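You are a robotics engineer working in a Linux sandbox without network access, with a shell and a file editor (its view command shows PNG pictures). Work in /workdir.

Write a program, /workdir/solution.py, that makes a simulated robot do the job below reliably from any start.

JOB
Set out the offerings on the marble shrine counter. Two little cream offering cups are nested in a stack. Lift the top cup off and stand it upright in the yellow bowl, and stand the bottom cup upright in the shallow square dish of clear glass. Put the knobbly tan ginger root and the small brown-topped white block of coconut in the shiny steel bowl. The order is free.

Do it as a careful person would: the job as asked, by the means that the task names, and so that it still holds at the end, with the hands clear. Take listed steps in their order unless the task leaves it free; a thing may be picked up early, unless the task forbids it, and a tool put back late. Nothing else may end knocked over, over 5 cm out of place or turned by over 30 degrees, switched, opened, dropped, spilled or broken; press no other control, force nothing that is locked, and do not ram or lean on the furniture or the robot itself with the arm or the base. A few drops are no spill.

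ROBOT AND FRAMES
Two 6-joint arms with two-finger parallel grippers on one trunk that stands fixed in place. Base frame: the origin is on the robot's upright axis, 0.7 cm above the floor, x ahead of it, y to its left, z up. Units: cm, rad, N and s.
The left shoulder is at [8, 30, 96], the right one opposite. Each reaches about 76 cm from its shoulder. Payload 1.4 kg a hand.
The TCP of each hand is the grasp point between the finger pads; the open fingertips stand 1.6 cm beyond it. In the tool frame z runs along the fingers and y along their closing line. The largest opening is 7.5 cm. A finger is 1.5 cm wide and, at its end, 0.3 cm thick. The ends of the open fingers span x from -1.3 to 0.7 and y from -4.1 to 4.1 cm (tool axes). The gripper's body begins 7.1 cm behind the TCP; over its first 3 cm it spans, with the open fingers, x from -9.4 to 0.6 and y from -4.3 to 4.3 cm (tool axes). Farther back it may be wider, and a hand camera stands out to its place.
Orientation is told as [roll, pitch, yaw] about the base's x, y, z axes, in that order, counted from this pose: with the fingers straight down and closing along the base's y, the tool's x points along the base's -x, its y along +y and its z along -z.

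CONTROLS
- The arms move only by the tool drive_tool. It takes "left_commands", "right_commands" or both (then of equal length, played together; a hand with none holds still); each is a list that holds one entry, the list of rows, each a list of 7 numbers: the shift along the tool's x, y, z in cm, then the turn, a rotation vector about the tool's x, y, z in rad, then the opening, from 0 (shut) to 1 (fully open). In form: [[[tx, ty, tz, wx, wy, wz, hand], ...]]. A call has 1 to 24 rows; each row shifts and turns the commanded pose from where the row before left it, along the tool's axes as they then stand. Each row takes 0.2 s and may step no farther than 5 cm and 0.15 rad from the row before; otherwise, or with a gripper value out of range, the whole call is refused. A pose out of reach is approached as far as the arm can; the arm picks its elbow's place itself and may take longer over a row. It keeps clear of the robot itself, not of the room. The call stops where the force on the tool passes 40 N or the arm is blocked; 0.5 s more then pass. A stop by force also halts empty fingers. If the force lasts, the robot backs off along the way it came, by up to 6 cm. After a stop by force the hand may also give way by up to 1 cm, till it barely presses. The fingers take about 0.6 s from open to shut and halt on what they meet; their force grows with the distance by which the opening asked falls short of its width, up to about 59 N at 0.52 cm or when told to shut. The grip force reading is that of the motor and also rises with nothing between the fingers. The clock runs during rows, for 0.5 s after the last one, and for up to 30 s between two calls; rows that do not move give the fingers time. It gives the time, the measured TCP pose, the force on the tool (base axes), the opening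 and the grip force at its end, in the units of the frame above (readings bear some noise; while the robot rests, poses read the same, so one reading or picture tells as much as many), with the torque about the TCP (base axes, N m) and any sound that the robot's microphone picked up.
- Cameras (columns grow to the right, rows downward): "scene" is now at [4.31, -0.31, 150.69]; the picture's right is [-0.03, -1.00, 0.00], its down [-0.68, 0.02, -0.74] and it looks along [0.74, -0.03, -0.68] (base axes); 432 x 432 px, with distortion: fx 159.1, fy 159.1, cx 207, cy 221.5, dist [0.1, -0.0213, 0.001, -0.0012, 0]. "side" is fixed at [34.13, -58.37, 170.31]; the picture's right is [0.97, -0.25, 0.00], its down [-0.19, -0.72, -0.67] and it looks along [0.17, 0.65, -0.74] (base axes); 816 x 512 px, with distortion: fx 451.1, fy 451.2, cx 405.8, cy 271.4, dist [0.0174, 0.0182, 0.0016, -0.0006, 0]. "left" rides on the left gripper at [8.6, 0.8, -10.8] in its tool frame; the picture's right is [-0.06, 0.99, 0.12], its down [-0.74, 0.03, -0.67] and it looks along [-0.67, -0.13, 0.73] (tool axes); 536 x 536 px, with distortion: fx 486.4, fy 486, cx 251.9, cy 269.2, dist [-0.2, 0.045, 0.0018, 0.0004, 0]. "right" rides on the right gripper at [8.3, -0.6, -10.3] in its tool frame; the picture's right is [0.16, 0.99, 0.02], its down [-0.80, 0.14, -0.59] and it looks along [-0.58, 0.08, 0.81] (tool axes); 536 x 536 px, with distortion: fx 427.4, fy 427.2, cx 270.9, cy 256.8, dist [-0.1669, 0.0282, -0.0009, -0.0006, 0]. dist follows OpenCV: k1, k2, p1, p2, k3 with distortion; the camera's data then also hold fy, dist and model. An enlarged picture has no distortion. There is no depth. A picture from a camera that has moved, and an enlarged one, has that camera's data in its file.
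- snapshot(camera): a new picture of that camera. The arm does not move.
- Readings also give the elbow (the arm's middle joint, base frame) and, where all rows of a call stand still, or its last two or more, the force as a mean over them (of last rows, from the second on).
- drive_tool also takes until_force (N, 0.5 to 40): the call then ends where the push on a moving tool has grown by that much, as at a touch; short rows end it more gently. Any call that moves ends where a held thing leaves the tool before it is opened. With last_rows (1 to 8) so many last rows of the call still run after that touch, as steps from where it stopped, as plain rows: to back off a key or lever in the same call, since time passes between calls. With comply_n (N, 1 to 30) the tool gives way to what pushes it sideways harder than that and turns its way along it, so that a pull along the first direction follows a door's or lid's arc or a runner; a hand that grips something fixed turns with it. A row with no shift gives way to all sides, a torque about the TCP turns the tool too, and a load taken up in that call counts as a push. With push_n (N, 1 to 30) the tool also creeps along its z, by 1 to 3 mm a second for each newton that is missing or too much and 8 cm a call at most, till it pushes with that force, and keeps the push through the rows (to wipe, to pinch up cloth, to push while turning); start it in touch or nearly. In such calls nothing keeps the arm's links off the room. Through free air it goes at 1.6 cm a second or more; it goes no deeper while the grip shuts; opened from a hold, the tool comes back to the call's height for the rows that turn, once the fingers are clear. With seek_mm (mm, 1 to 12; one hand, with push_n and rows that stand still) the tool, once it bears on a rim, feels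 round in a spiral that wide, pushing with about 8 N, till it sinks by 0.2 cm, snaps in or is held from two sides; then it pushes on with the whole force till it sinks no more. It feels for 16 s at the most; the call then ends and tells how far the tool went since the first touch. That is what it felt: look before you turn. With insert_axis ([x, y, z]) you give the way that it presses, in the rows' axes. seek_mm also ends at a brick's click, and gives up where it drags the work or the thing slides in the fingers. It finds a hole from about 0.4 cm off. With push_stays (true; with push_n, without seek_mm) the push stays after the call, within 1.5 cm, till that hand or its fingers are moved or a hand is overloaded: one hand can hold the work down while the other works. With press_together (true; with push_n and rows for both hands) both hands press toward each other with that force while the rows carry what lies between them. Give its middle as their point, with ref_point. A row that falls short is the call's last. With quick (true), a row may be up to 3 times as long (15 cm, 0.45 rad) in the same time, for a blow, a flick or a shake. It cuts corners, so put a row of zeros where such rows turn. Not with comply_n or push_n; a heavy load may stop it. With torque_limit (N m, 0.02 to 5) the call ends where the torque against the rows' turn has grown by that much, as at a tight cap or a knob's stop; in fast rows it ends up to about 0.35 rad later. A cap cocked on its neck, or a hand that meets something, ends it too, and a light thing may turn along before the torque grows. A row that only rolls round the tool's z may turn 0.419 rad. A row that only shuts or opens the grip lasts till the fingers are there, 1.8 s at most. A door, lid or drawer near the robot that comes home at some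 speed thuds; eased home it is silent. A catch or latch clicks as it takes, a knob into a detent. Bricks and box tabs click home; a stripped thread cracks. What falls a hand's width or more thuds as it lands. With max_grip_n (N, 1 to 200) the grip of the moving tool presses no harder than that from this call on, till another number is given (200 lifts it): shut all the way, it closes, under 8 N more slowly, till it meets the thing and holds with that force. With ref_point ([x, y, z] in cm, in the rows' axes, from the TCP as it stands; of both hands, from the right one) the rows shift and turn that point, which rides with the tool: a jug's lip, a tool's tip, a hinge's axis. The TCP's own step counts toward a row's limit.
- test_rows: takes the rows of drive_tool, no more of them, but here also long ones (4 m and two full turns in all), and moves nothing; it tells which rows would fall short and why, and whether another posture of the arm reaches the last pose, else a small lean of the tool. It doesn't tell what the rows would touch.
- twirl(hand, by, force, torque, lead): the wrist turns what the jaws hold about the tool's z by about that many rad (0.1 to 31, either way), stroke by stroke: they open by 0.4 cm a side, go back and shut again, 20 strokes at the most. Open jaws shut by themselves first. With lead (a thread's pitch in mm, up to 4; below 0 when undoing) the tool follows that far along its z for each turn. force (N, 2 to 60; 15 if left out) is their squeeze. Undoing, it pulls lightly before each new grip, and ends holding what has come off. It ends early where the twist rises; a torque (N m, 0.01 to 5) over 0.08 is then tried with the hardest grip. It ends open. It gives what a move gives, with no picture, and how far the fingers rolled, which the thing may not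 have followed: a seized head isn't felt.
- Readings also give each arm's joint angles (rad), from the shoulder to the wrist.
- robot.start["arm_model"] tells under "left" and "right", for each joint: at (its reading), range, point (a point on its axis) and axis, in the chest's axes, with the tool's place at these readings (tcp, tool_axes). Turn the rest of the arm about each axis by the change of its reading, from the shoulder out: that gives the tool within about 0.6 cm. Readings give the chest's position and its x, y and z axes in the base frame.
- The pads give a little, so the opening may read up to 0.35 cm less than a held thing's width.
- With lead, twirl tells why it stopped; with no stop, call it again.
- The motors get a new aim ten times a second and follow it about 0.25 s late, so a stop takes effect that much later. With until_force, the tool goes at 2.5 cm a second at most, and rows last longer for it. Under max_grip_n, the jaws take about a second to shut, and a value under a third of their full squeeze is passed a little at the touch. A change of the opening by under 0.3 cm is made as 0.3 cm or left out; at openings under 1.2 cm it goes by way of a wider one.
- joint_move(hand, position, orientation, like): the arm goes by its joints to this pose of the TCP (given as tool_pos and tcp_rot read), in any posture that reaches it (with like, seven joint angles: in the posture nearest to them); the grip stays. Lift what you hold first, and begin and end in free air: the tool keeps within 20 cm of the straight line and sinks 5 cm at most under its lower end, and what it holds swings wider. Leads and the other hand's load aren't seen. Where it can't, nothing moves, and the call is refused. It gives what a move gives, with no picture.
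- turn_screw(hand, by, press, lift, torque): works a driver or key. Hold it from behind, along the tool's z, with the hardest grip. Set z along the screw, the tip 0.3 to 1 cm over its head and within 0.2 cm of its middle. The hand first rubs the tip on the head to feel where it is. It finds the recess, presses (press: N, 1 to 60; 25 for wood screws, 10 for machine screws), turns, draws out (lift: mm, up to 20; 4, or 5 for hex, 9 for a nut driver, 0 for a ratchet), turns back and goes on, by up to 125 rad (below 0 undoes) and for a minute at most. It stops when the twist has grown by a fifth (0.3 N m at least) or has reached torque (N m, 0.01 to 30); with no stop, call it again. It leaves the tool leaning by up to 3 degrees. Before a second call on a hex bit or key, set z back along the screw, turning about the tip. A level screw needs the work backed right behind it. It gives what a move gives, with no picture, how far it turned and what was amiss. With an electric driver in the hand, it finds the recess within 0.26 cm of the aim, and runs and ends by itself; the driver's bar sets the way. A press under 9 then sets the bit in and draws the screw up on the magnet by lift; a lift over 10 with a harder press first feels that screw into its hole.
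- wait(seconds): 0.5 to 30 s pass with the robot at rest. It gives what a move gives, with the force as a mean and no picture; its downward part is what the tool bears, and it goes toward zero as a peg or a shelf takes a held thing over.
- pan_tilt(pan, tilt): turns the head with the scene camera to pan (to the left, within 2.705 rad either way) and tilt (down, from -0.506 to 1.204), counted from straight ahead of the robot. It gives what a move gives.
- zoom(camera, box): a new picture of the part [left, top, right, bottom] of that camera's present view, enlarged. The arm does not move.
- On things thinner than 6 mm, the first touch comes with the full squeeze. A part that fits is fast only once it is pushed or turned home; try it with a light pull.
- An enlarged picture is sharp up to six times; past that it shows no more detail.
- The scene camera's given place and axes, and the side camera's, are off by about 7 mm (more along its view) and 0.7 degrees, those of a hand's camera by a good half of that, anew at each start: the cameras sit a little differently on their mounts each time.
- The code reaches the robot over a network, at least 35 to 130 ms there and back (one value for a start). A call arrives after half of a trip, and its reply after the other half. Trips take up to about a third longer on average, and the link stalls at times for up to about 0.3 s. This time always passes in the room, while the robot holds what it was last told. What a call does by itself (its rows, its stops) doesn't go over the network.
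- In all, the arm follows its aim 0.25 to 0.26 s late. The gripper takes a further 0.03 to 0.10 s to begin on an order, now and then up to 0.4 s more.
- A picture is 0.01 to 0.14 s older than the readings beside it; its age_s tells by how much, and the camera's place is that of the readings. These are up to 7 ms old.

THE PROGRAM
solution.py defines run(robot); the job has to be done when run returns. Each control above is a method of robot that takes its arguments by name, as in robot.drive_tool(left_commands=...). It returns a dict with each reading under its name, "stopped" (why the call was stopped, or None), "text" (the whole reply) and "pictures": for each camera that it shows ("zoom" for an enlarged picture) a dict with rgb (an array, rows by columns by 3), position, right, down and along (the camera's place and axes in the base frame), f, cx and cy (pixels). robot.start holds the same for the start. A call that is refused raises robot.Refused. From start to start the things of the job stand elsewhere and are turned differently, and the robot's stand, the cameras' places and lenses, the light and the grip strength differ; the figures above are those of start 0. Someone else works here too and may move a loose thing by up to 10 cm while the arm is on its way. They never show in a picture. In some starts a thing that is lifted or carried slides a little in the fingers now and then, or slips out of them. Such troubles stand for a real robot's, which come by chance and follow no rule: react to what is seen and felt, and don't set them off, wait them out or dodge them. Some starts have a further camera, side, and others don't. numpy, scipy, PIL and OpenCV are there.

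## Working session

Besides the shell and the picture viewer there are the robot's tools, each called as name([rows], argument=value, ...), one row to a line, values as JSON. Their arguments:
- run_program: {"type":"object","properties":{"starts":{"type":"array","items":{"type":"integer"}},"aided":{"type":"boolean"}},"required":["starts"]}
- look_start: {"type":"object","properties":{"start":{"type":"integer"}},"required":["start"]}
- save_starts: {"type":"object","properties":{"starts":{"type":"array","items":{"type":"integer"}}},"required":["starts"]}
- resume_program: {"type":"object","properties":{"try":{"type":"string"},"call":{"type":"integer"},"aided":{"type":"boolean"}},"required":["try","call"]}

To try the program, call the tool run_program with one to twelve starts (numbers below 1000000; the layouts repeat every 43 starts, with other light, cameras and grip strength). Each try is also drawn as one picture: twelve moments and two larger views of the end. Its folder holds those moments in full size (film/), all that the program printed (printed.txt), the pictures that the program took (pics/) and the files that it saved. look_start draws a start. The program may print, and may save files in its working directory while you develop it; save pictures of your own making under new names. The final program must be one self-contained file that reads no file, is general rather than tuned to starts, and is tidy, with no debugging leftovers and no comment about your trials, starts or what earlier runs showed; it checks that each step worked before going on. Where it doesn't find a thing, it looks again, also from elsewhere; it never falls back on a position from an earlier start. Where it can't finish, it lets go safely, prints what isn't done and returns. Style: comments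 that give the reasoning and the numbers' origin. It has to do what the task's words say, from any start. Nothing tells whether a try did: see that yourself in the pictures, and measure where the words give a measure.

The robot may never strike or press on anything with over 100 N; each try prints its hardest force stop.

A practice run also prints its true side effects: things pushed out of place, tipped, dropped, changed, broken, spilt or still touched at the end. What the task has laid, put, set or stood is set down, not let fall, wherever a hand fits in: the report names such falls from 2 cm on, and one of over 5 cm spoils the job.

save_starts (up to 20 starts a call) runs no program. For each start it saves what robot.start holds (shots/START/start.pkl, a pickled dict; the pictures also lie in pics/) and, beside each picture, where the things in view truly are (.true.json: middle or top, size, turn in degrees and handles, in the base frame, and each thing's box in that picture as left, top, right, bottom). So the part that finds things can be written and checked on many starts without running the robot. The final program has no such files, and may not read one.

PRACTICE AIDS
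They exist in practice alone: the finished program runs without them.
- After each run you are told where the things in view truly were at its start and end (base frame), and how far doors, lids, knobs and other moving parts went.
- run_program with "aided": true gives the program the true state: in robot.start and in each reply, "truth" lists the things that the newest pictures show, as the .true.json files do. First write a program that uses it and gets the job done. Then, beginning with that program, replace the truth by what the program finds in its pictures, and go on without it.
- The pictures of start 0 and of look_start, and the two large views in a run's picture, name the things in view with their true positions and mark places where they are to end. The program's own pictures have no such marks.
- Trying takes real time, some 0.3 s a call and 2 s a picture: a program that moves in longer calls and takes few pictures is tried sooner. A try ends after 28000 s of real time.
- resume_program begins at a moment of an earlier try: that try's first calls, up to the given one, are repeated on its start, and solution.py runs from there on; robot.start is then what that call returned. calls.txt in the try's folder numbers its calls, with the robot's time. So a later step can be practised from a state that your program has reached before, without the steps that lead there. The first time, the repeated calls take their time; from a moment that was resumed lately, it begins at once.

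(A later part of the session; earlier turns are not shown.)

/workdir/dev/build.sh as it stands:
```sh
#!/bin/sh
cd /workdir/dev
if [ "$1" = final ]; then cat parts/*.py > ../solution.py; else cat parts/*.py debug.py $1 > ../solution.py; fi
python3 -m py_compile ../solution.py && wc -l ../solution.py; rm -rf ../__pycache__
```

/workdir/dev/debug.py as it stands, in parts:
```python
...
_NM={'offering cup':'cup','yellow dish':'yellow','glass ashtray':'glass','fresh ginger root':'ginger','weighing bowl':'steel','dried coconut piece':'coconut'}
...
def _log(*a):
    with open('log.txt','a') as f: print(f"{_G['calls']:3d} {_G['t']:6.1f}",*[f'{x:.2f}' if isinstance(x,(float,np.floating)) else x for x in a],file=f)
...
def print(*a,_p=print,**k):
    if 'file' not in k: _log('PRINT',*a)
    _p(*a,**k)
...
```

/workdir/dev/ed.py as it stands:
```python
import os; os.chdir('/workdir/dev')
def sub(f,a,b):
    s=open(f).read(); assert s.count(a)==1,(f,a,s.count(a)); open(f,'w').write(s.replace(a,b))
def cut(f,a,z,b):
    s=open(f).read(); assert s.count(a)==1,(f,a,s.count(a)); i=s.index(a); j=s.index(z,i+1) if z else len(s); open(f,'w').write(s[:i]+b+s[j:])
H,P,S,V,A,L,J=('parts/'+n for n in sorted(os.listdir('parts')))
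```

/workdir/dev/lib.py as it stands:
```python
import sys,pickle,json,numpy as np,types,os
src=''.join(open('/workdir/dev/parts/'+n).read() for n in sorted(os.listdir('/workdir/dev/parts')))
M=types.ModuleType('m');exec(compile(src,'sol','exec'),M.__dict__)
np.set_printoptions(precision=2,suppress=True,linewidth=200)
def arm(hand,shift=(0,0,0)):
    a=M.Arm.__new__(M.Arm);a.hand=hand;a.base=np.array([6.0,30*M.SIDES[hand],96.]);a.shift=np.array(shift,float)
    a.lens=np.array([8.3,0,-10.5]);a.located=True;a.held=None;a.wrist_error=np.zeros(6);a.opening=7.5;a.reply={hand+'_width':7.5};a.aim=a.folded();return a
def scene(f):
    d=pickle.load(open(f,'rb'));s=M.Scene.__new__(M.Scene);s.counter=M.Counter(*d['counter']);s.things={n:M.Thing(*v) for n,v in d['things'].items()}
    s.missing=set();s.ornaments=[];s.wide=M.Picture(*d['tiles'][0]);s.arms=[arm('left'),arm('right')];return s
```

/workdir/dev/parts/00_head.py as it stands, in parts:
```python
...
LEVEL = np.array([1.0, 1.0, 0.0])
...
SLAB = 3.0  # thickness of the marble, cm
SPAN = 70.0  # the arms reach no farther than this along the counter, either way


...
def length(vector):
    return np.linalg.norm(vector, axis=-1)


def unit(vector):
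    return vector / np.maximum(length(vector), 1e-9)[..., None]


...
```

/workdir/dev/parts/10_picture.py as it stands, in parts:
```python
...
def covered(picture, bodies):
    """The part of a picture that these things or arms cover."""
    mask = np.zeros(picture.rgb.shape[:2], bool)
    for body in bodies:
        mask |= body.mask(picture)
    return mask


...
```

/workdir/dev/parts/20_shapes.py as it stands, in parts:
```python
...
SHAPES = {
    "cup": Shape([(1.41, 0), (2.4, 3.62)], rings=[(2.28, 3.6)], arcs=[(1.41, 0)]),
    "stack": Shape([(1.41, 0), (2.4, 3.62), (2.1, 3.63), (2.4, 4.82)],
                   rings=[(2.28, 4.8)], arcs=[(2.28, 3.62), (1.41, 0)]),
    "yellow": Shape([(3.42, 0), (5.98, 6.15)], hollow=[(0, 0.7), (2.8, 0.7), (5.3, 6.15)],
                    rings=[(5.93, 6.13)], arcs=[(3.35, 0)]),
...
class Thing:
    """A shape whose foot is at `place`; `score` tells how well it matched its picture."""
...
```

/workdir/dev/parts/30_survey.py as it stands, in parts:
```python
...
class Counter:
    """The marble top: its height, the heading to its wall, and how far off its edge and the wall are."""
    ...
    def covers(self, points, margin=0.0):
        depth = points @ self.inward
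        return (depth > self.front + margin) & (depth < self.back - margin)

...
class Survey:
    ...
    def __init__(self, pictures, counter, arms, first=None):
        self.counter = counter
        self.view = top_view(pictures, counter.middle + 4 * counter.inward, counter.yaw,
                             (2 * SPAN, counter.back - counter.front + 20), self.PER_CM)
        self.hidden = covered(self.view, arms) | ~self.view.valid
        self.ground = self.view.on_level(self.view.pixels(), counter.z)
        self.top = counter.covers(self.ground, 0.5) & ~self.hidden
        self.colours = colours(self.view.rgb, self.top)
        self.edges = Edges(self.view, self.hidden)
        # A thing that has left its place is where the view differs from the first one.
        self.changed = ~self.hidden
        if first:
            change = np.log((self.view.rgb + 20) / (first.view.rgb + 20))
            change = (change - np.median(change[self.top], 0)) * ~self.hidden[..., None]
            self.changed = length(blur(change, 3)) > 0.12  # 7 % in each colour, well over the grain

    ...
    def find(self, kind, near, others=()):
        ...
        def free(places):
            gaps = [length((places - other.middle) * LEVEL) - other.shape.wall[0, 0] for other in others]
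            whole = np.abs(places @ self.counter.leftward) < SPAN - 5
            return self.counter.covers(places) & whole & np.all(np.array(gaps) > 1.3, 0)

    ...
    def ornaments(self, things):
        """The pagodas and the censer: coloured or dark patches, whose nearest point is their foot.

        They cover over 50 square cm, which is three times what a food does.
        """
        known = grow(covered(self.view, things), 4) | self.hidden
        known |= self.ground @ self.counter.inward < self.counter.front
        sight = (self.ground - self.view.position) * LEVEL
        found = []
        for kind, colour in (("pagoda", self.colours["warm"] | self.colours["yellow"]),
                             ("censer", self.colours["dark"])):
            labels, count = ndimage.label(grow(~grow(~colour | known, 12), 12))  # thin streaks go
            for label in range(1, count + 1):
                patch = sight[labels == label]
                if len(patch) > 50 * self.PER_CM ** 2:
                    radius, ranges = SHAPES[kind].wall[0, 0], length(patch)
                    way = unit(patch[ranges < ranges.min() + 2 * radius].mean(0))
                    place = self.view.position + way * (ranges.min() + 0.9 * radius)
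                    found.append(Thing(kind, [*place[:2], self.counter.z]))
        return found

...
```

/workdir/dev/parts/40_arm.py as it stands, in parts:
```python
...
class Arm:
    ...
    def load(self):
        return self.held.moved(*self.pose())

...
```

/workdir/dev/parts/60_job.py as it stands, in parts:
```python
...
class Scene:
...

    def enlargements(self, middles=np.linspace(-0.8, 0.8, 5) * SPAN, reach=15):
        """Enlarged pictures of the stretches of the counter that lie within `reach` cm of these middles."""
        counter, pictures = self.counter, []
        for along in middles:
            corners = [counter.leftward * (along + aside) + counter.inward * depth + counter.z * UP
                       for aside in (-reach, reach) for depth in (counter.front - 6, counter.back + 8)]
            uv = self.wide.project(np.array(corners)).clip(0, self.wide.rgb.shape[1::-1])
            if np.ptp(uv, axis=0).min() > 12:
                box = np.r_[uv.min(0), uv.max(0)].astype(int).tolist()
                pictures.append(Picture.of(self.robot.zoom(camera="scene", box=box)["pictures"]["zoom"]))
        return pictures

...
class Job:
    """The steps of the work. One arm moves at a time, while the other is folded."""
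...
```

```bash
cd /workdir/dev; cat parts/10_picture.py | sed -n 60,118p; cat > /tmp/al.py <<'E'
import sys;sys.path.insert(0,'/workdir/dev')
from lib import *
import glob,re
last={}
for d in sorted(glob.glob('/workdir/runs/*_start*')):
    fs=sorted(glob.glob(d+'/tiles*.pkl'))
    if len(fs)>2: last[int(d.split('start')[1].split('_')[0])%43]=fs[1]
for s in sorted(last):
    c=M.Counter(*pickle.load(open(last[s],'rb'))['counter'])
    T={}
    for f in glob.glob(f'/workdir/shots/{s}/pics/*.true.json'):
        d=json.load(open(f));d=d if isinstance(d,list) else d.get('things',d)
        for t in d:
            if 'centre' in t and 'pagoda' not in t['name']: T[t['name']]=np.array(t['centre'])
    print(s,f'yaw {c.yaw/M.DEGREE:.0f} {c.front:.0f}',*[f"{n.split()[0][:3]+n[-3:]} {p@c.leftward:.0f}" for n,p in sorted(T.items())])
E
python3 /tmp/al.py
```

```text
def top_view(pictures, middle, yaw, extent, scale):
    """Pictures from one place, redrawn as one that looks straight down.

    `yaw` is the heading of its upward direction; it spans `extent` cm about `middle`
    at `scale` pixels a cm. Level circles and squares keep their shape in it.
    """
    columns, rows = (int(e * scale) for e in extent)
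    axes = np.column_stack([heading(yaw - np.pi / 2), -heading(yaw), -UP])
    local = (middle - pictures[0].position) @ axes
    view = Picture(np.zeros((rows, columns, 3)), pictures[0].position, axes, [local[2] * scale] * 2,
                   np.array([columns, rows]) / 2 - local[:2] * scale)
    points = view.on_level(view.pixels(), middle[2])
    total = np.full((rows, columns), 1e-6, np.float32)
    for picture in pictures:
        uv = picture.project(points)
        border = np.minimum(uv, np.array(picture.rgb.shape[1::-1]) - 1 - uv).min(-1)
        weight = np.clip(border - 1, 0, 60).astype(np.float32) ** 2  # fade, so seams make no edges
        view.rgb += sample(picture.rgb, uv) * weight[..., None]
        view.valid &= sample(np.float32(~picture.valid), uv) == 0
        total += weight
    view.rgb /= total[..., None]
    view.valid &= total > 0.5
    return view


def hull_mask(picture, points):
    """The part of a picture that the convex hull of these points covers."""
    mask = np.zeros(picture.rgb.shape[:2], np.uint8)
    points = points[(points - picture.position) @ picture.axes[:, 2] > 0.5]
    if len(points) > 2:
        corners = picture.project(points).clip(-9e3, 9e3).round().astype(np.int32)
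        cv2.fillConvexPoly(mask, cv2.convexHull(corners), 1)
    return mask > 0


def covered(picture, bodies):
    """The part of a picture that these things or arms cover."""
    mask = np.zeros(picture.rgb.shape[:2], bool)
    for body in bodies:
        mask |= body.mask(picture)
    return mask


def colours(rgb, marble):
    """Colour classes as masks. They are told against the marble, so a colour cast cancels.

    The limits are logarithms of ratios, set in the gaps between the things' colours: -0.75 is half
    the marble's brightness, and the marble's own veins stay within 0.2 of its balance of red and blue.
    """
    tint = np.log((blur(rgb, 1.2) + 3) / (np.median(rgb[marble], 0) + 3))
    red, green, blue = np.moveaxis(tint, -1, 0)
    dark = green < -0.75
    yellow = green - blue > np.maximum(0.45, 2.2 * (red - green))
    warm = (red - blue > 0.2) & (red - green > 0.06) & ~yellow
    brown = warm & (2 * (red - 2 * green + blue) - green > 0.47)  # redder and darker than tan
    return {"dark": dark & (red - blue < 0.25), "yellow": yellow, "warm": warm, "brown": brown,
            "tan": warm & ~brown, "plain": (np.abs(red - blue) < 0.3) & ~dark}


0 yaw 6 47 driece 36 freoot 22 glaray -36 incowl 49 offcup -9 weiowl 7 yelish -12
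1 yaw -7 37 driece 35 freoot 34 glaray -29 incowl 61 offcup 5 offase -67 weiowl 17 yelish -8
2 yaw 43 51 driece 32 freoot 14 glaray -39 incowl 45 offcup -12 weiowl -4 yelish -24
3 yaw -5 48 driece 32 freoot 26 glaray -35 incowl 54 offcup -3 weiowl 9 yelish -10
4 yaw -4 50 driece 25 freoot 34 glaray -43 incowl 49 offcup -9 weiowl 8 yelish -28
5 yaw -0 45 driece 16 freoot 25 glaray -45 incowl 46 offcup -10 weiowl -1 yelish -24
6 yaw -0 48 driece 23 freoot 34 glaray -33 incowl 51 offcup -4 weiowl 3 yelish -18
7 yaw -0 47 driece 48 freoot 39 glaray -27 offcup 7 weiowl 22 yelish 1
8 yaw -5 52 driece 30 freoot 14 glaray -45 incowl 45 offcup -12 weiowl -2 yelish -26
9 yaw 1 45 driece 31 freoot 34 glaray -34 incowl 53 offcup -3 weiowl 15 yelish -14
10 yaw 1 50 driece 24 freoot 31 glaray -41 incowl 45 offcup -10 weiowl 3 yelish -26
11 yaw -4 54 driece 48 freoot 41 glaray -23 incowl 62 offcup 6 weiowl 20 yelish -1
12 yaw -1 45 driece 32 freoot 24 glaray -31 incowl 53 offcup -4 weiowl 11 yelish -15
13 yaw 3 50 driece 34 freoot 30 glaray -34 incowl 51 offcup -7 weiowl 10 yelish -20
14 yaw -5 49 driece 36 freoot 28 glaray -22 incowl 58 offcup 2 weiowl 13 yelish 1
15 yaw -52 57 driece 21 freoot 15 glaray -44 offcup -11 weiowl 5 yelish -12
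16 yaw -4 52 driece 40 freoot 20 glaray -38 incowl 53 offcup -5 weiowl 15 yelish -18
17 yaw -3 46 driece 38 freoot 34 glaray -30 incowl 57 offcup -1 weiowl 19 yelish -13
18 yaw -0 41 driece 30 freoot 27 glaray -31 incowl 47 offcup -9 weiowl 0 yelish -16
19 yaw 7 48 driece 19 freoot 35 glaray -43 incowl 50 offcup -8 weiowl 8 yelish -21
20 yaw 6 51 driece 33 freoot 31 glaray -35 incowl 53 offcup -4 weiowl 11 yelish -11
21 yaw -1 51 driece 29 freoot 20 glaray -39 incowl 47 offcup -9 weiowl 6 yelish -22
22 yaw 0 57 driece 27 freoot 19 glaray -33 incowl 52 offcup -4 weiowl 12 yelish -15
23 yaw 4 52 driece 20 freoot 33 glaray -31 incowl 52 offcup -5 weiowl 8 yelish -9
24 yaw 6 48 driece 30 freoot 19 glaray -41 incowl 46 offcup -11 weiowl 4 yelish -21
25 yaw 5 47 driece 29 freoot 32 glaray -39 incowl 54 offcup -4 weiowl 8 yelish -17
26 yaw 3 45 driece 43 freoot 19 glaray -38 incowl 54 offcup -3 weiowl 5 yelish -15
27 yaw 0 30 driece 41 freoot 55 glaray -23 incowl 67 offcup 11 offase -61 weiowl 16 yelish -6
28 yaw 1 50 driece 33 freoot 22 glaray -35 incowl 57 offcup -0 weiowl 15 yelish -20
29 yaw -2 45 driece 18 freoot 30 glaray -32 incowl 46 offcup -10 weiowl 3 yelish -17
30 yaw -5 48 driece 30 freoot 24 glaray -38 incowl 53 offcup -5 weiowl 11 yelish -24
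31 yaw 40 51 driece 34 freoot 18 glaray -41 incowl 47 offcup -9 weiowl 5 yelish -22
```

```bash
cd /workdir/dev; cp -r parts old/parts_run054; grep -n "SPAN" parts/*.py; ls x*.py; cat > /tmp/e.py <<'E'
from ed import *
sub(H,"SPAN = 70.0  # the arms reach no farther than this along the counter, either way",
"SPAN = 70.0  # the arms reach no farther than this along the counter, either way\nSURROUND = 14.0  # the head looks this much farther, for a hand at a thing comes that near to its neighbours")
sub(S,"(2 * SPAN, counter.back","(2 * (SPAN + SURROUND), counter.back")
sub(S,"""            whole = np.abs(places @ self.counter.leftward) < SPAN - 5
            return self.counter.covers(places) & whole & np.all""","""            in_reach = np.abs(places @ self.counter.leftward) < SPAN
            return self.counter.covers(places) & in_reach & np.all""")
sub(S,"They cover over 50 square cm, which is three times what a food does.","Even where the picture cuts them off they cover 30 square cm, which is twice what a food does.")
sub(S,"len(patch) > 50 * self","len(patch) > 30 * self")
sub(J,"middles=np.linspace(-0.8, 0.8, 5) * SPAN, reach=15):","middles=np.linspace(-SPAN, SPAN, 6), reach=SURROUND + 1):")
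E
PYTHONPATH=. python3 /tmp/e.py
cat > x11.py <<'E'

def _run(robot):
    job=Job(robot);s=job.scene
    tr=robot._r.snapshot(camera='scene')['truth']+robot.start['truth']
    ref=[np.array(t['centre'])-s.things[_NM[t['name']]].middle for t in tr if t['name'] in('weighing bowl',)][0]
    for o in s.ornaments:
        d=min(((length((np.array(t['centre'])-ref-o.place)*LEVEL),t['name'][:7],(o.place+ref-t['centre'])[:2]) for t in tr if 'centre' in t),key=lambda a:a[0])
        _log('ORN',o.kind,f'{o.place@s.counter.leftward:.0f}',d[1],d[2].round(1))
    for n,o in s.things.items():
        d=min(length((np.array(t['centre'])-ref-o.place)*LEVEL) for t in tr if _NM.get(t['name'])==n.split()[-1])
        _log('THG',n,d,o.score,n in s.missing)
E
sh build.sh x11.py
```

```text
parts/00_head.py:33:SPAN = 70.0  # the arms reach no farther than this along the counter, either way
parts/30_survey.py:57:                             (2 * SPAN, counter.back - counter.front + 20), self.PER_CM)
parts/30_survey.py:144:            whole = np.abs(places @ self.counter.leftward) < SPAN - 5
parts/60_job.py:30:    def enlargements(self, middles=np.linspace(-0.8, 0.8, 5) * SPAN, reach=15):
x1.py
x10.py
x2.py
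x3.py
x5.py
x6.py
x7.py
x8.py
x9.py
1835 ../solution.pyTraceback (most recent call last):
  File "/tmp/e.py", line 4, in <module>
    sub(S,"(2 * SPAN, counter.back","(2 * (SPAN + SURROUND), counter.back")
    ~~~^^^^^^^^^^^^^^^^^^^^^^^^^^^^^^^^^^^^^^^^^^^^^^^^^^^^^^^^^^^^^^^^^^^^
  File "/workdir/dev/ed.py", line 3, in sub
    s=open(f).read(); assert s.count(a)==1,(f,a,s.count(a)); open(f,'w').write(s.replace(a,b))
                             ^^^^^^^^^^^^^
AssertionError: ('parts/20_shapes.py', '(2 * SPAN, counter.back', 0)
```

run_program(starts=[27,173,179,187,174,183,198,203], aided=true)

```text
start 27: the program ran to its end; ended at 32 s after 9 calls; force stops 0; side effects: none; picture: runs/055_start27/film.png
truly, at the start (base frame, cm): offering cup middle [38.9, 11.1, 98.8], turned -180.0 degrees; yellow dish middle [41.1, -5.5, 98.8], turned 60.0 degrees; offering cup middle [38.9, 11.1, 97.6], turned -180.0 degrees; glass ashtray middle [37.1, -22.7, 97.0], turned 167.0 degrees; fresh ginger root middle [49.1, 54.7, 96.9], turned -67.0 degrees; weighing bowl middle [52.3, 16.2, 98.6], turned -90.0 degrees; dried coconut piece middle [49.0, 41.5, 96.6], turned 33.0 degrees; offering vase middle [41.9, -60.9, 104.7], turned 127.0 degrees; pagoda ornament middle [58.2, 49.3, 107.4], turned -180.0 degrees; pagoda ornament middle [56.6, -38.0, 114.8], turned 139.0 degrees; incense bowl middle [42.6, 67.3, 100.3], turned -176.0 degrees; pagoda ornament middle [59.1, -70.7, 119.5], turned -180.0 degrees; pagoda ornament middle [56.7, -16.7, 110.9], turned -150.0 degrees
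truly, at the end (base frame, cm): offering cup middle [38.9, 11.1, 98.8], turned -180.0 degrees; yellow dish middle [41.1, -5.5, 98.8], turned 60.0 degrees; offering cup middle [38.9, 11.1, 97.6], turned -180.0 degrees; glass ashtray middle [43.2, -19.0, 97.0], turned 167.0 degrees; fresh ginger root middle [49.1, 54.7, 96.9], turned -67.0 degrees; weighing bowl middle [52.3, 16.2, 98.6], turned -90.0 degrees; dried coconut piece middle [49.0, 41.5, 96.6], turned 33.0 degrees; pagoda ornament middle [56.7, -16.7, 110.9], turned -150.0 degrees

start 173: the program ran to its end; ended at 28 s after 9 calls; force stops 0; side effects: none; picture: runs/055_start173/film.png
truly, at the start (base frame, cm): offering cup middle [46.5, -0.7, 98.3], turned 174.0 degrees; yellow dish middle [43.0, -13.4, 98.3], turned 143.0 degrees; offering cup middle [46.5, -0.7, 97.1], turned 174.0 degrees; glass ashtray middle [49.1, -34.7, 96.5], turned -109.0 degrees; fresh ginger root middle [60.2, 27.3, 96.4], turned -120.0 degrees; weighing bowl middle [55.7, 10.6, 98.1], turned -8.0 degrees; dried coconut piece middle [51.1, 29.1, 96.1], turned 101.0 degrees; offering vase middle [42.5, -72.1, 103.6], turned 168.0 degrees; pagoda ornament middle [57.6, -50.5, 114.5], turned 155.0 degrees; incense bowl middle [58.3, 54.0, 99.8], turned -157.0 degrees; pagoda ornament middle [68.5, 39.4, 107.1], turned 139.0 degrees; pagoda ornament middle [61.2, -22.3, 111.4], turned 145.0 degrees
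truly, at the end (base frame, cm): offering cup middle [46.5, -0.7, 98.3], turned 174.0 degrees; yellow dish middle [43.0, -13.4, 98.3], turned 143.0 degrees; offering cup middle [46.5, -0.7, 97.1], turned 174.0 degrees; glass ashtray middle [49.1, -34.7, 96.5], turned -109.0 degrees; fresh ginger root middle [60.2, 27.3, 96.4], turned -120.0 degrees; weighing bowl middle [55.7, 10.6, 98.1], turned -8.0 degrees; dried coconut piece middle [51.1, 29.1, 96.1], turned 101.0 degrees

start 179: the program ran to its end; ended at 30 s after 9 calls; force stops 0; side effects: none; picture: runs/055_start179/film.png
truly, at the start (base frame, cm): offering cup middle [54.8, 6.5, 98.7], turned 179.0 degrees; yellow dish middle [65.8, 0.2, 98.7], turned -178.0 degrees; offering cup middle [54.8, 6.5, 97.5], turned 179.0 degrees; glass ashtray middle [50.6, -27.8, 97.0], turned 16.0 degrees; fresh ginger root middle [61.9, 39.0, 96.8], turned 108.0 degrees; weighing bowl middle [64.7, 21.9, 98.5], turned -145.0 degrees; dried coconut piece middle [55.0, 47.5, 96.5], turned 76.0 degrees
truly, at the end (base frame, cm): offering cup middle [54.8, 6.5, 98.7], turned 179.0 degrees; yellow dish middle [65.8, 0.2, 98.7], turned -178.0 degrees; offering cup middle [54.8, 6.5, 97.5], turned 179.0 degrees; glass ashtray middle [50.6, -27.8, 97.0], turned 16.0 degrees; fresh ginger root middle [61.9, 39.0, 96.8], turned 108.0 degrees; weighing bowl middle [64.7, 21.9, 98.5], turned -145.0 degrees; dried coconut piece middle [55.0, 47.5, 96.5], turned 76.0 degrees

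start 187: the program ran to its end; ended at 34 s after 10 calls; force stops 0; side effects: none; picture: runs/055_start187/film.png
truly, at the start (base frame, cm): offering cup middle [31.3, -57.2, 98.0], turned 128.0 degrees; yellow dish middle [36.5, -66.3, 98.1], turned 21.0 degrees; offering cup middle [31.3, -57.2, 96.8], turned 128.0 degrees; glass ashtray middle [9.0, -82.6, 96.4], turned 5.0 degrees; fresh ginger root middle [52.4, -42.8, 96.1], turned 146.0 degrees; weighing bowl middle [48.8, -54.1, 97.8], turned 116.0 degrees; dried coconut piece middle [62.1, -46.0, 95.8], turned 126.0 degrees; pagoda ornament middle [28.7, -81.8, 110.4], turned 153.0 degrees
truly, at the end (base frame, cm): offering cup middle [31.3, -57.2, 98.0], turned 128.0 degrees; yellow dish middle [36.5, -66.3, 98.1], turned 21.0 degrees; offering cup middle [31.3, -57.2, 96.8], turned 128.0 degrees; glass ashtray middle [9.0, -82.6, 96.4], turned 5.0 degrees; fresh ginger root middle [52.4, -42.8, 96.1], turned 146.0 degrees; weighing bowl middle [48.8, -54.1, 97.8], turned 116.0 degrees; dried coconut piece middle [62.1, -46.0, 95.8], turned 126.0 degrees

start 174: the program ran to its end; ended at 35 s after 10 calls; force stops 0; side effects: none; picture: runs/055_start174/film.png
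truly, at the start (base frame, cm): offering cup middle [51.8, 31.6, 98.5], turned -137.0 degrees; yellow dish middle [60.4, 23.0, 98.6], turned -44.0 degrees; offering cup middle [51.8, 31.6, 97.4], turned -137.0 degrees; glass ashtray middle [67.9, 9.5, 96.9], turned -74.0 degrees; fresh ginger root middle [42.6, 58.4, 96.7], turned 66.0 degrees; weighing bowl middle [56.7, 47.0, 98.4], turned 113.0 degrees; dried coconut piece middle [25.6, 68.1, 96.4], turned -7.0 degrees; incense bowl middle [16.9, 77.5, 100.1], turned -173.0 degrees; pagoda ornament middle [35.9, 75.0, 108.4], turned -149.0 degrees; pagoda ornament middle [16.2, 98.0, 104.6], turned -112.0 degrees
truly, at the end (base frame, cm): offering cup middle [51.8, 31.6, 98.5], turned -137.0 degrees; yellow dish middle [60.4, 23.0, 98.6], turned -44.0 degrees; offering cup middle [51.8, 31.6, 97.4], turned -137.0 degrees; glass ashtray middle [67.9, 9.5, 96.9], turned -74.0 degrees; fresh ginger root middle [42.6, 58.4, 96.7], turned 66.0 degrees; weighing bowl middle [56.7, 47.0, 98.4], turned 113.0 degrees; dried coconut piece middle [25.6, 68.1, 96.4], turned -7.0 degrees

start 183: the program ran to its end; ended at 33 s after 9 calls; force stops 0; side effects: none; picture: runs/055_start183/film.png
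truly, at the start (base frame, cm): offering cup middle [62.1, 1.3, 98.3], turned 176.0 degrees; yellow dish middle [73.9, -6.5, 98.4], turned -37.0 degrees; offering cup middle [62.1, 1.3, 97.1], turned 176.0 degrees; glass ashtray middle [63.5, -27.3, 96.6], turned -23.0 degrees; fresh ginger root middle [66.7, 35.8, 96.4], turned 118.0 degrees; weighing bowl middle [68.9, 14.9, 98.1], turned 90.0 degrees; dried coconut piece middle [61.2, 43.9, 96.1], turned 61.0 degrees; pagoda ornament middle [75.0, -47.0, 114.1], turned -141.0 degrees; incense bowl middle [70.9, 56.4, 99.9], turned -154.0 degrees; pagoda ornament middle [80.7, -23.2, 110.7], turned -174.0 degrees; pagoda ornament middle [82.4, 35.9, 106.9], turned -161.0 degrees
truly, at the end (base frame, cm): offering cup middle [62.1, 1.3, 98.3], turned 176.0 degrees; yellow dish middle [73.9, -6.5, 98.4], turned -37.0 degrees; offering cup middle [62.1, 1.3, 97.1], turned 176.0 degrees; glass ashtray middle [63.5, -27.3, 96.6], turned -23.0 degrees; fresh ginger root middle [66.7, 35.8, 96.4], turned 118.0 degrees; weighing bowl middle [68.9, 14.9, 98.1], turned 90.0 degrees; dried coconut piece middle [61.2, 43.9, 96.1], turned 61.0 degrees

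start 198: the program ran to its end; ended at 33 s after 9 calls; force stops 0; side effects: none; picture: runs/055_start198/film.png
truly, at the start (base frame, cm): offering cup middle [54.4, -0.7, 98.0], turned -177.0 degrees; yellow dish middle [56.3, -12.0, 98.0], turned 135.0 degrees; offering cup middle [54.4, -0.7, 96.8], turned -177.0 degrees; glass ashtray middle [58.7, -35.2, 96.3], turned 80.0 degrees; fresh ginger root middle [47.0, 21.8, 96.1], turned 93.0 degrees; weighing bowl middle [67.5, 8.5, 97.8], turned 27.0 degrees; dried coconut piece middle [57.0, 45.8, 95.8], turned 178.0 degrees; incense bowl middle [57.1, 56.6, 99.5], turned 172.0 degrees; pagoda ornament middle [69.9, 35.1, 106.9], turned -176.0 degrees; pagoda ornament middle [73.1, -26.9, 109.4], turned -165.0 degrees
truly, at the end (base frame, cm): offering cup middle [54.4, -0.7, 98.0], turned -177.0 degrees; yellow dish middle [56.3, -12.0, 98.0], turned 135.0 degrees; offering cup middle [54.4, -0.7, 96.8], turned -177.0 degrees; glass ashtray middle [58.7, -35.2, 96.3], turned 80.0 degrees; fresh ginger root middle [47.0, 21.8, 96.1], turned 93.0 degrees; weighing bowl middle [67.5, 8.5, 97.8], turned 27.0 degrees; dried coconut piece middle [57.0, 45.8, 95.8], turned 178.0 degrees

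start 203: the program ran to its end; ended at 36 s after 10 calls; force stops 0; side effects: none; picture: runs/055_start203/film.png
truly, at the start (base frame, cm): offering cup middle [52.7, 31.8, 97.5], turned -140.0 degrees; yellow dish middle [62.9, 23.4, 97.6], turned 62.0 degrees; offering cup middle [52.7, 31.8, 96.3], turned -140.0 degrees; glass ashtray middle [74.4, 9.1, 95.7], turned 152.0 degrees; fresh ginger root middle [42.6, 59.4, 95.6], turned 144.0 degrees; weighing bowl middle [48.4, 46.8, 97.3], turned 29.0 degrees; dried coconut piece middle [32.1, 71.2, 95.3], turned 64.0 degrees; incense bowl middle [21.2, 79.0, 99.1], turned -133.0 degrees; pagoda ornament middle [43.6, 75.4, 105.8], turned -133.0 degrees
truly, at the end (base frame, cm): offering cup middle [52.7, 31.8, 97.5], turned -140.0 degrees; yellow dish middle [62.9, 23.4, 97.6], turned 62.0 degrees; offering cup middle [52.7, 31.8, 96.3], turned -140.0 degrees; glass ashtray middle [74.4, 9.1, 95.7], turned 152.0 degrees; fresh ginger root middle [42.6, 59.4, 95.6], turned 144.0 degrees; weighing bowl middle [48.4, 46.8, 97.3], turned 29.0 degrees; dried coconut piece middle [32.1, 71.2, 95.3], turned 64.0 degrees
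```

```bash
cd /workdir/dev; for d in ../runs/055*; do echo $d; grep ORN $d/log.txt | cut -c16- | tr '\n' ';'; echo; done; sed -i '2,3d; s/^sub(S,/sub(V,/' /tmp/e.py; PYTHONPATH=. python3 /tmp/e.py && sh build.sh x11.py; grep -n "SURROUND" parts/*.py
```

```text
../runs/055_start173
pagoda 45 pagoda  [-0.4 -0.5];pagoda -17 pagoda  [ 0.7 -0.2];pagoda -45 pagoda  [ 0.5 -0.2];censer 64 incense [11.   3.6];censer 59 incense [-0.2 -0.5];
../runs/055_start174
pagoda 28 pagoda  [-0.1 -0.8];pagoda -39 glass a [12.8 14.1];pagoda 62 pagoda  [0.4 3.7];pagoda -66 glass a [33.7 -2.9];censer 43 incense [ 0.  -0.8];
../runs/055_start179
pagoda 39 fresh g [12.9  0.5];pagoda -20 yellow  [  6.7 -19.8];pagoda -43 glass a [ 21.4 -15.1];censer 62 dried c [ 4.3 15.6];
../runs/055_start183
pagoda 42 pagoda  [0.5 0.1];pagoda -17 pagoda  [-0.5  0.2];pagoda -41 pagoda  [-0.5  0.4];censer 62 incense [0.2 0.1];
../runs/055_start187
pagoda 33 dried c [13.8 -1.2];pagoda -25 pagoda  [0.  0.5];pagoda -59 glass a [ -6.  -20.3];censer 48 dried c [16.7 19.3];
../runs/055_start198
pagoda 32 pagoda  [-0.1 -0.1];pagoda -30 pagoda  [-0.3  0.2];pagoda -55 pagoda  [  4.5 -24.3];censer 58 incense [10.5  4.6];censer 64 incense [ 4.  10.6];censer 54 incense [0.4 0.1];
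../runs/055_start203
pagoda 28 pagoda  [ 0.1 -0.5];pagoda -36 glass a [ 8.1 14.1];pagoda 64 incense [-2.3 21.1];pagoda -64 glass a [25.6 -8.1];censer 51 incense [2.5 8.9];censer 46 incense [ 0.2 -0.4];
../runs/055_start27
pagoda 50 pagoda  [0.2 0.6];pagoda -37 pagoda  [0.6 0.4];pagoda -16 pagoda  [0.7 0.2];
1835 ../solution.py
parts/00_head.py:34:SURROUND = 14.0  # the head looks this much farther, for a hand at a thing comes that near to its neighbours
parts/30_survey.py:57:                             (2 * (SPAN + SURROUND), counter.back - counter.front + 20), self.PER_CM)
parts/60_job.py:30:    def enlargements(self, middles=np.linspace(-SPAN, SPAN, 6), reach=SURROUND + 1):
```

```bash
cd /workdir/dev; ls ../runs | tail -10; diff -r old/parts_run054 parts; tail -14 ../solution.py | head -4
```

```text
054_start156
054_start27
055_start173
055_start174
055_start179
055_start183
055_start187
055_start198
055_start203
055_start27
diff -r old/parts_run054/00_head.py parts/00_head.py
33a34
> SURROUND = 14.0  # the head looks this much farther, for a hand at a thing comes that near to its neighbours
diff -r old/parts_run054/30_survey.py parts/30_survey.py
57c57
<                              (2 * SPAN, counter.back - counter.front + 20), self.PER_CM)
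---
>                              (2 * (SPAN + SURROUND), counter.back - counter.front + 20), self.PER_CM)
144,145c144,145
<             whole = np.abs(places @ self.counter.leftward) < SPAN - 5
<             return self.counter.covers(places) & whole & np.all(np.array(gaps) > 1.3, 0)
---
>             in_reach = np.abs(places @ self.counter.leftward) < SPAN
>             return self.counter.covers(places) & in_reach & np.all(np.array(gaps) > 1.3, 0)
165c165
<         They cover over 50 square cm, which is three times what a food does.
---
>         Even where the picture cuts them off they cover 30 square cm, which is twice what a food does.
176c176
<                 if len(patch) > 50 * self.PER_CM ** 2:
---
>                 if len(patch) > 30 * self.PER_CM ** 2:
diff -r old/parts_run054/60_job.py parts/60_job.py
30c30
<     def enlargements(self, middles=np.linspace(-0.8, 0.8, 5) * SPAN, reach=15):
---
>     def enlargements(self, middles=np.linspace(-SPAN, SPAN, 6), reach=SURROUND + 1):
    try: _run(_Spy(robot))
    except BaseException: _log(_tb.format_exc());raise
    finally: _pk.dump(_G['J'],open('joints.pkl','wb'));_log('end cpu',_tm.process_time(),'rss',__import__('resource').getrusage(0).ru_maxrss>>10)
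```

```bash
cd /workdir/dev; cat > /tmp/e.py <<'E'
from ed import *
sub(V,"""            for label in range(1, count + 1):
                patch = sight[labels == label]
                if len(patch) > 30 * self.PER_CM ** 2:
                    radius, ranges = SHAPES[kind].wall[0, 0], length(patch)
                    way = unit(patch[ranges < ranges.min() + 2 * radius].mean(0))
                    place = self.view.position + way * (ranges.min() + 0.9 * radius)
                    found.append(Thing(kind, [*place[:2], self.counter.z]))
""","""            # A gleam can split a patch; so the nearest go first, and what they cover doesn't count again.
            for label in sorted(range(1, count + 1), key=lambda label: ranges[labels == label].min()):
                patch = labels == label
                if np.count_nonzero(patch & ~covered(self.view, found)) > 30 * self.PER_CM ** 2:
                    radius, nearest = SHAPES[kind].wall[0, 0], ranges[patch].min()
                    way = unit(sight[patch & (ranges < nearest + 2 * radius)].mean(0))
                    place = self.view.position + way * (nearest + 0.9 * radius)
                    found.append(Thing(kind, [*place[:2], self.counter.z]))
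""")
sub(V,"""        sight = (self.ground - self.view.position) * LEVEL
        found = []
""","""        sight = (self.ground - self.view.position) * LEVEL
        ranges, found = length(sight), []
""")
E
PYTHONPATH=. python3 /tmp/e.py && sh build.sh x11.py
```

```text
1836 ../solution.py
```

run_program(starts=[27,173,179,187,174,198,203,199], aided=true)

```text
start 27: the program ran to its end; ended at 34 s after 10 calls; force stops 0; side effects: none; picture: runs/056_start27/film.png
truly, at the start (base frame, cm): offering cup middle [38.9, 11.1, 98.8], turned -180.0 degrees; yellow dish middle [41.1, -5.5, 98.8], turned 60.0 degrees; offering cup middle [38.9, 11.1, 97.6], turned -180.0 degrees; glass ashtray middle [37.1, -22.7, 97.0], turned 167.0 degrees; fresh ginger root middle [49.1, 54.7, 96.9], turned -67.0 degrees; weighing bowl middle [52.3, 16.2, 98.6], turned -90.0 degrees; dried coconut piece middle [49.0, 41.5, 96.6], turned 33.0 degrees; offering vase middle [41.9, -60.9, 104.7], turned 127.0 degrees; pagoda ornament middle [58.2, 49.3, 107.4], turned -180.0 degrees; pagoda ornament middle [56.6, -38.0, 114.8], turned 139.0 degrees; incense bowl middle [42.6, 67.3, 100.3], turned -176.0 degrees; pagoda ornament middle [59.1, -70.7, 119.5], turned -180.0 degrees; pagoda ornament middle [56.7, -16.7, 110.9], turned -150.0 degrees
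truly, at the end (base frame, cm): offering cup middle [38.9, 11.1, 98.8], turned -180.0 degrees; yellow dish middle [41.1, -5.5, 98.8], turned 60.0 degrees; offering cup middle [38.9, 11.1, 97.6], turned -180.0 degrees; glass ashtray middle [37.1, -22.7, 97.0], turned 167.0 degrees; fresh ginger root middle [49.1, 54.7, 96.9], turned -67.0 degrees; weighing bowl middle [52.3, 16.2, 98.6], turned -90.0 degrees; dried coconut piece middle [49.0, 41.5, 96.6], turned 33.0 degrees; pagoda ornament middle [56.7, -16.7, 110.9], turned -150.0 degrees

start 173: the program ran to its end; ended at 31 s after 10 calls; force stops 0; side effects: none; picture: runs/056_start173/film.png
truly, at the start (base frame, cm): offering cup middle [46.5, -0.7, 98.3], turned 174.0 degrees; yellow dish middle [43.0, -13.4, 98.3], turned 143.0 degrees; offering cup middle [46.5, -0.7, 97.1], turned 174.0 degrees; glass ashtray middle [49.1, -34.7, 96.5], turned -109.0 degrees; fresh ginger root middle [60.2, 27.3, 96.4], turned -120.0 degrees; weighing bowl middle [55.7, 10.6, 98.1], turned -8.0 degrees; dried coconut piece middle [51.1, 29.1, 96.1], turned 101.0 degrees; offering vase middle [42.5, -72.1, 103.6], turned 168.0 degrees; pagoda ornament middle [57.6, -50.5, 114.5], turned 155.0 degrees; incense bowl middle [58.3, 54.0, 99.8], turned -157.0 degrees; pagoda ornament middle [68.5, 39.4, 107.1], turned 139.0 degrees; pagoda ornament middle [61.2, -22.3, 111.4], turned 145.0 degrees
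truly, at the end (base frame, cm): offering cup middle [46.5, -0.7, 98.3], turned 174.0 degrees; yellow dish middle [43.0, -13.4, 98.3], turned 143.0 degrees; offering cup middle [46.5, -0.7, 97.1], turned 174.0 degrees; glass ashtray middle [49.1, -34.7, 96.5], turned -109.0 degrees; fresh ginger root middle [60.2, 27.3, 96.4], turned -120.0 degrees; weighing bowl middle [55.7, 10.6, 98.1], turned -8.0 degrees; dried coconut piece middle [51.1, 29.1, 96.1], turned 101.0 degrees

start 179: the program ran to its end; ended at 33 s after 10 calls; force stops 0; side effects: none; picture: runs/056_start179/film.png
truly, at the start (base frame, cm): offering cup middle [54.8, 6.5, 98.7], turned 179.0 degrees; yellow dish middle [65.8, 0.2, 98.7], turned -178.0 degrees; offering cup middle [54.8, 6.5, 97.5], turned 179.0 degrees; glass ashtray middle [50.6, -27.8, 97.0], turned 16.0 degrees; fresh ginger root middle [61.9, 39.0, 96.8], turned 108.0 degrees; weighing bowl middle [64.7, 21.9, 98.5], turned -145.0 degrees; dried coconut piece middle [55.0, 47.5, 96.5], turned 76.0 degrees
truly, at the end (base frame, cm): offering cup middle [54.8, 6.5, 98.7], turned 179.0 degrees; yellow dish middle [65.8, 0.2, 98.7], turned -178.0 degrees; offering cup middle [54.8, 6.5, 97.5], turned 179.0 degrees; glass ashtray middle [50.6, -27.8, 97.0], turned 16.0 degrees; fresh ginger root middle [61.9, 39.0, 96.8], turned 108.0 degrees; weighing bowl middle [64.7, 21.9, 98.5], turned -145.0 degrees; dried coconut piece middle [55.0, 47.5, 96.5], turned 76.0 degrees

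start 187: the program ran to its end; ended at 36 s after 11 calls; force stops 0; side effects: none; picture: runs/056_start187/film.png
truly, at the start (base frame, cm): offering cup middle [31.3, -57.2, 98.0], turned 128.0 degrees; yellow dish middle [36.5, -66.3, 98.1], turned 21.0 degrees; offering cup middle [31.3, -57.2, 96.8], turned 128.0 degrees; glass ashtray middle [9.0, -82.6, 96.4], turned 5.0 degrees; fresh ginger root middle [52.4, -42.8, 96.1], turned 146.0 degrees; weighing bowl middle [48.8, -54.1, 97.8], turned 116.0 degrees; dried coconut piece middle [62.1, -46.0, 95.8], turned 126.0 degrees; pagoda ornament middle [28.7, -81.8, 110.4], turned 153.0 degrees
truly, at the end (base frame, cm): offering cup middle [31.3, -57.2, 98.0], turned 128.0 degrees; yellow dish middle [36.5, -66.3, 98.1], turned 21.0 degrees; offering cup middle [31.3, -57.2, 96.8], turned 128.0 degrees; glass ashtray middle [9.0, -82.6, 96.4], turned 5.0 degrees; fresh ginger root middle [52.4, -42.8, 96.1], turned 146.0 degrees; weighing bowl middle [48.8, -54.1, 97.8], turned 116.0 degrees; dried coconut piece middle [62.1, -46.0, 95.8], turned 126.0 degrees

start 174: the program ran to its end; ended at 31 s after 11 calls; force stops 0; side effects: none; picture: runs/056_start174/film.png
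truly, at the start (base frame, cm): offering cup middle [51.8, 31.6, 98.5], turned -137.0 degrees; yellow dish middle [60.4, 23.0, 98.6], turned -44.0 degrees; offering cup middle [51.8, 31.6, 97.4], turned -137.0 degrees; glass ashtray middle [67.9, 9.5, 96.9], turned -74.0 degrees; fresh ginger root middle [42.6, 58.4, 96.7], turned 66.0 degrees; weighing bowl middle [56.7, 47.0, 98.4], turned 113.0 degrees; dried coconut piece middle [25.6, 68.1, 96.4], turned -7.0 degrees; incense bowl middle [16.9, 77.5, 100.1], turned -173.0 degrees; pagoda ornament middle [35.9, 75.0, 108.4], turned -149.0 degrees; pagoda ornament middle [16.2, 98.0, 104.6], turned -112.0 degrees
truly, at the end (base frame, cm): offering cup middle [51.8, 31.6, 98.5], turned -137.0 degrees; yellow dish middle [60.4, 23.0, 98.6], turned -44.0 degrees; offering cup middle [51.8, 31.6, 97.4], turned -137.0 degrees; glass ashtray middle [67.9, 9.5, 96.9], turned -74.0 degrees; fresh ginger root middle [42.6, 58.4, 96.7], turned 66.0 degrees; weighing bowl middle [56.7, 47.0, 98.4], turned 113.0 degrees; dried coconut piece middle [25.6, 68.1, 96.4], turned -7.0 degrees

start 198: the program ran to its end; ended at 33 s after 10 calls; force stops 0; side effects: none; picture: runs/056_start198/film.png
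truly, at the start (base frame, cm): offering cup middle [54.4, -0.7, 98.0], turned -177.0 degrees; yellow dish middle [56.3, -12.0, 98.0], turned 135.0 degrees; offering cup middle [54.4, -0.7, 96.8], turned -177.0 degrees; glass ashtray middle [58.7, -35.2, 96.3], turned 80.0 degrees; fresh ginger root middle [47.0, 21.8, 96.1], turned 93.0 degrees; weighing bowl middle [67.5, 8.5, 97.8], turned 27.0 degrees; dried coconut piece middle [57.0, 45.8, 95.8], turned 178.0 degrees; incense bowl middle [57.1, 56.6, 99.5], turned 172.0 degrees; pagoda ornament middle [69.9, 35.1, 106.9], turned -176.0 degrees; pagoda ornament middle [73.1, -26.9, 109.4], turned -165.0 degrees
truly, at the end (base frame, cm): offering cup middle [54.4, -0.7, 98.0], turned -177.0 degrees; yellow dish middle [56.3, -12.0, 98.0], turned 135.0 degrees; offering cup middle [54.4, -0.7, 96.8], turned -177.0 degrees; glass ashtray middle [58.7, -35.2, 96.3], turned 80.0 degrees; fresh ginger root middle [47.0, 21.8, 96.1], turned 93.0 degrees; weighing bowl middle [67.5, 8.5, 97.8], turned 27.0 degrees; dried coconut piece middle [57.0, 45.8, 95.8], turned 178.0 degrees

start 203: the program ran to its end; ended at 38 s after 11 calls; force stops 0; side effects: none; picture: runs/056_start203/film.png
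truly, at the start (base frame, cm): offering cup middle [52.7, 31.8, 97.5], turned -140.0 degrees; yellow dish middle [62.9, 23.4, 97.6], turned 62.0 degrees; offering cup middle [52.7, 31.8, 96.3], turned -140.0 degrees; glass ashtray middle [74.4, 9.1, 95.7], turned 152.0 degrees; fresh ginger root middle [42.6, 59.4, 95.6], turned 144.0 degrees; weighing bowl middle [48.4, 46.8, 97.3], turned 29.0 degrees; dried coconut piece middle [32.1, 71.2, 95.3], turned 64.0 degrees; incense bowl middle [21.2, 79.0, 99.1], turned -133.0 degrees; pagoda ornament middle [43.6, 75.4, 105.8], turned -133.0 degrees
truly, at the end (base frame, cm): offering cup middle [52.7, 31.8, 97.5], turned -140.0 degrees; yellow dish middle [62.9, 23.4, 97.6], turned 62.0 degrees; offering cup middle [52.7, 31.8, 96.3], turned -140.0 degrees; glass ashtray middle [74.4, 9.1, 95.7], turned 152.0 degrees; fresh ginger root middle [42.6, 59.4, 95.6], turned 144.0 degrees; weighing bowl middle [48.4, 46.8, 97.3], turned 29.0 degrees; dried coconut piece middle [32.1, 71.2, 95.3], turned 64.0 degrees

start 199: the program ran to its end; ended at 31 s after 10 calls; force stops 0; side effects: none; picture: runs/056_start199/film.png
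truly, at the start (base frame, cm): offering cup middle [38.9, 11.1, 98.8], turned -180.0 degrees; yellow dish middle [41.1, -5.5, 98.8], turned 60.0 degrees; offering cup middle [38.9, 11.1, 97.6], turned -180.0 degrees; glass ashtray middle [37.1, -22.7, 97.0], turned 167.0 degrees; fresh ginger root middle [49.1, 54.7, 96.9], turned -67.0 degrees; weighing bowl middle [52.3, 16.2, 98.6], turned -90.0 degrees; dried coconut piece middle [49.0, 41.5, 96.6], turned 33.0 degrees; offering vase middle [41.9, -60.9, 104.7], turned 127.0 degrees; pagoda ornament middle [58.2, 49.3, 107.4], turned -180.0 degrees; pagoda ornament middle [56.6, -38.0, 114.8], turned 139.0 degrees; incense bowl middle [42.6, 67.3, 100.3], turned -176.0 degrees; pagoda ornament middle [59.1, -70.7, 119.5], turned -180.0 degrees; pagoda ornament middle [56.7, -16.7, 110.9], turned -150.0 degrees
truly, at the end (base frame, cm): offering cup middle [38.9, 11.1, 98.8], turned -180.0 degrees; yellow dish middle [41.1, -5.5, 98.8], turned 60.0 degrees; offering cup middle [38.9, 11.1, 97.6], turned -180.0 degrees; glass ashtray middle [37.1, -22.7, 97.0], turned 167.0 degrees; fresh ginger root middle [49.1, 54.7, 96.9], turned -67.0 degrees; weighing bowl middle [52.3, 16.2, 98.6], turned -90.0 degrees; dried coconut piece middle [49.0, 41.5, 96.6], turned 33.0 degrees; pagoda ornament middle [56.7, -16.7, 110.9], turned -150.0 degrees
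```

```bash
cd /workdir/dev; for d in ../runs/056*; do echo $d; grep -E "ORN|THG|end" $d/log.txt | cut -c16- | tr '\n' ';'; echo; done; python3 -c "
from PIL import Image;import glob
a=[Image.open(sorted(glob.glob(d+'/s0*.jpg'))[0]) for d in sorted(glob.glob('/workdir/runs/056*'))]
a=[i.resize((i.size[0]//2,i.size[1]//2)) for i in a]
o=Image.new('RGB',(1680,4*290))
for k,i in enumerate(a):o.paste(i,(840*(k%2),290*(k//2)))
o.save('/tmp/a.png')"
```

```text
../runs/056_start173
pagoda -17 pagoda  [ 0.7 -0.2];pagoda -45 pagoda  [ 0.5 -0.3];pagoda 45 pagoda  [-0.3 -0.5];pagoda -78 offerin [ 17.8 -12.4];pagoda 76 incense [22.6 15. ];censer 59 incense [-0.2 -0.5];yellow 0.13 1.66 False;steel 0.00 1.47 False;glass 0.50 1.37 False;ginger 0.21 1.43 False;coconut 0.17 1.28 False;top cup 0.14 1.61 False;cpu 21.25 rss 375;
../runs/056_start174
pagoda 28 pagoda  [-0.1 -0.8];pagoda -39 glass a [12.7 14. ];pagoda 61 pagoda  [0.4 3.7];pagoda -67 glass a [33.7 -3.8];censer 43 incense [ 0.  -0.8];yellow 0.43 1.57 False;steel 0.00 1.50 False;glass 1.07 1.33 False;ginger 0.40 1.44 False;coconut 0.49 1.23 False;top cup 0.38 1.27 False;cpu 19.36 rss 362;
../runs/056_start179
pagoda -20 yellow  [  6.6 -19.8];pagoda 39 fresh g [12.9  0.5];pagoda -43 glass a [ 21.4 -15.1];pagoda -76 glass a [ 27. -48.];pagoda 78 dried c [27.1 30.9];censer 62 dried c [ 4.3 15.6];yellow 0.08 1.60 False;steel 0.00 1.41 False;glass 0.31 1.49 False;ginger 0.31 1.51 False;coconut 0.30 1.32 False;top cup 0.23 1.48 False;cpu 22.26 rss 367;
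../runs/056_start187
pagoda -25 pagoda  [0.  0.5];pagoda 33 dried c [13.7 -1.2];pagoda -59 glass a [ -6.  -20.3];pagoda 69 dried c [44.3 18.9];censer 48 dried c [16.8 19.3];yellow 0.38 1.46 False;steel 0.00 1.35 False;glass 0.39 1.26 False;ginger 0.29 1.40 False;coconut 0.47 1.21 False;top cup 0.31 1.49 False;cpu 24.70 rss 374;
../runs/056_start198
pagoda -30 pagoda  [-0.3  0.2];pagoda 32 pagoda  [-0.1 -0.1];pagoda -55 pagoda  [  4.5 -24.3];pagoda 74 incense [20.4 20.9];pagoda -84 glass a [ 20.5 -44.9];censer 54 incense [0.4 0.1];yellow 0.06 1.65 False;steel 0.00 1.53 False;glass 0.41 1.24 False;ginger 0.51 1.54 False;coconut 0.36 1.31 False;top cup 0.24 1.52 False;cpu 23.33 rss 378;
../runs/056_start199
pagoda -17 pagoda  [0.3 0. ];pagoda -39 pagoda  [ 0.8 -0.3];pagoda 49 pagoda  [ 0. -0.];pagoda -72 pagoda  [ 1.9 -0.2];pagoda 76 incense [17.2  9.5];censer 66 incense [-0.3 -0.5];yellow 0.12 1.56 False;steel 0.00 1.40 False;glass 0.19 1.29 False;ginger 0.42 1.50 False;coconut 0.08 1.35 False;top cup 0.18 1.53 False;cpu 20.50 rss 368;
../runs/056_start203
pagoda 28 pagoda  [ 0.1 -0.5];pagoda -36 glass a [ 8.1 14.1];pagoda 64 incense [-2.4 21.1];pagoda -65 glass a [25.6 -8.5];censer 46 incense [ 0.3 -0.3];yellow 0.11 1.58 False;steel 0.00 1.45 False;glass 0.63 1.38 False;ginger 0.15 1.52 False;coconut 0.29 1.33 False;top cup 0.33 1.39 False;cpu 25.81 rss 366;
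../runs/056_start27
pagoda -16 pagoda  [0.2 0.2];pagoda -37 pagoda  [0.6 0.3];pagoda 50 pagoda  [0.2 0.6];pagoda 78 incense [17.9 10.7];censer 68 incense [-0.1  0.5];yellow 0.08 1.59 False;steel 0.00 1.34 False;glass 0.11 1.23 False;ginger 0.42 1.44 False;coconut 0.32 1.32 False;top cup 0.14 1.46 False;cpu 24.99 rss 372;
```

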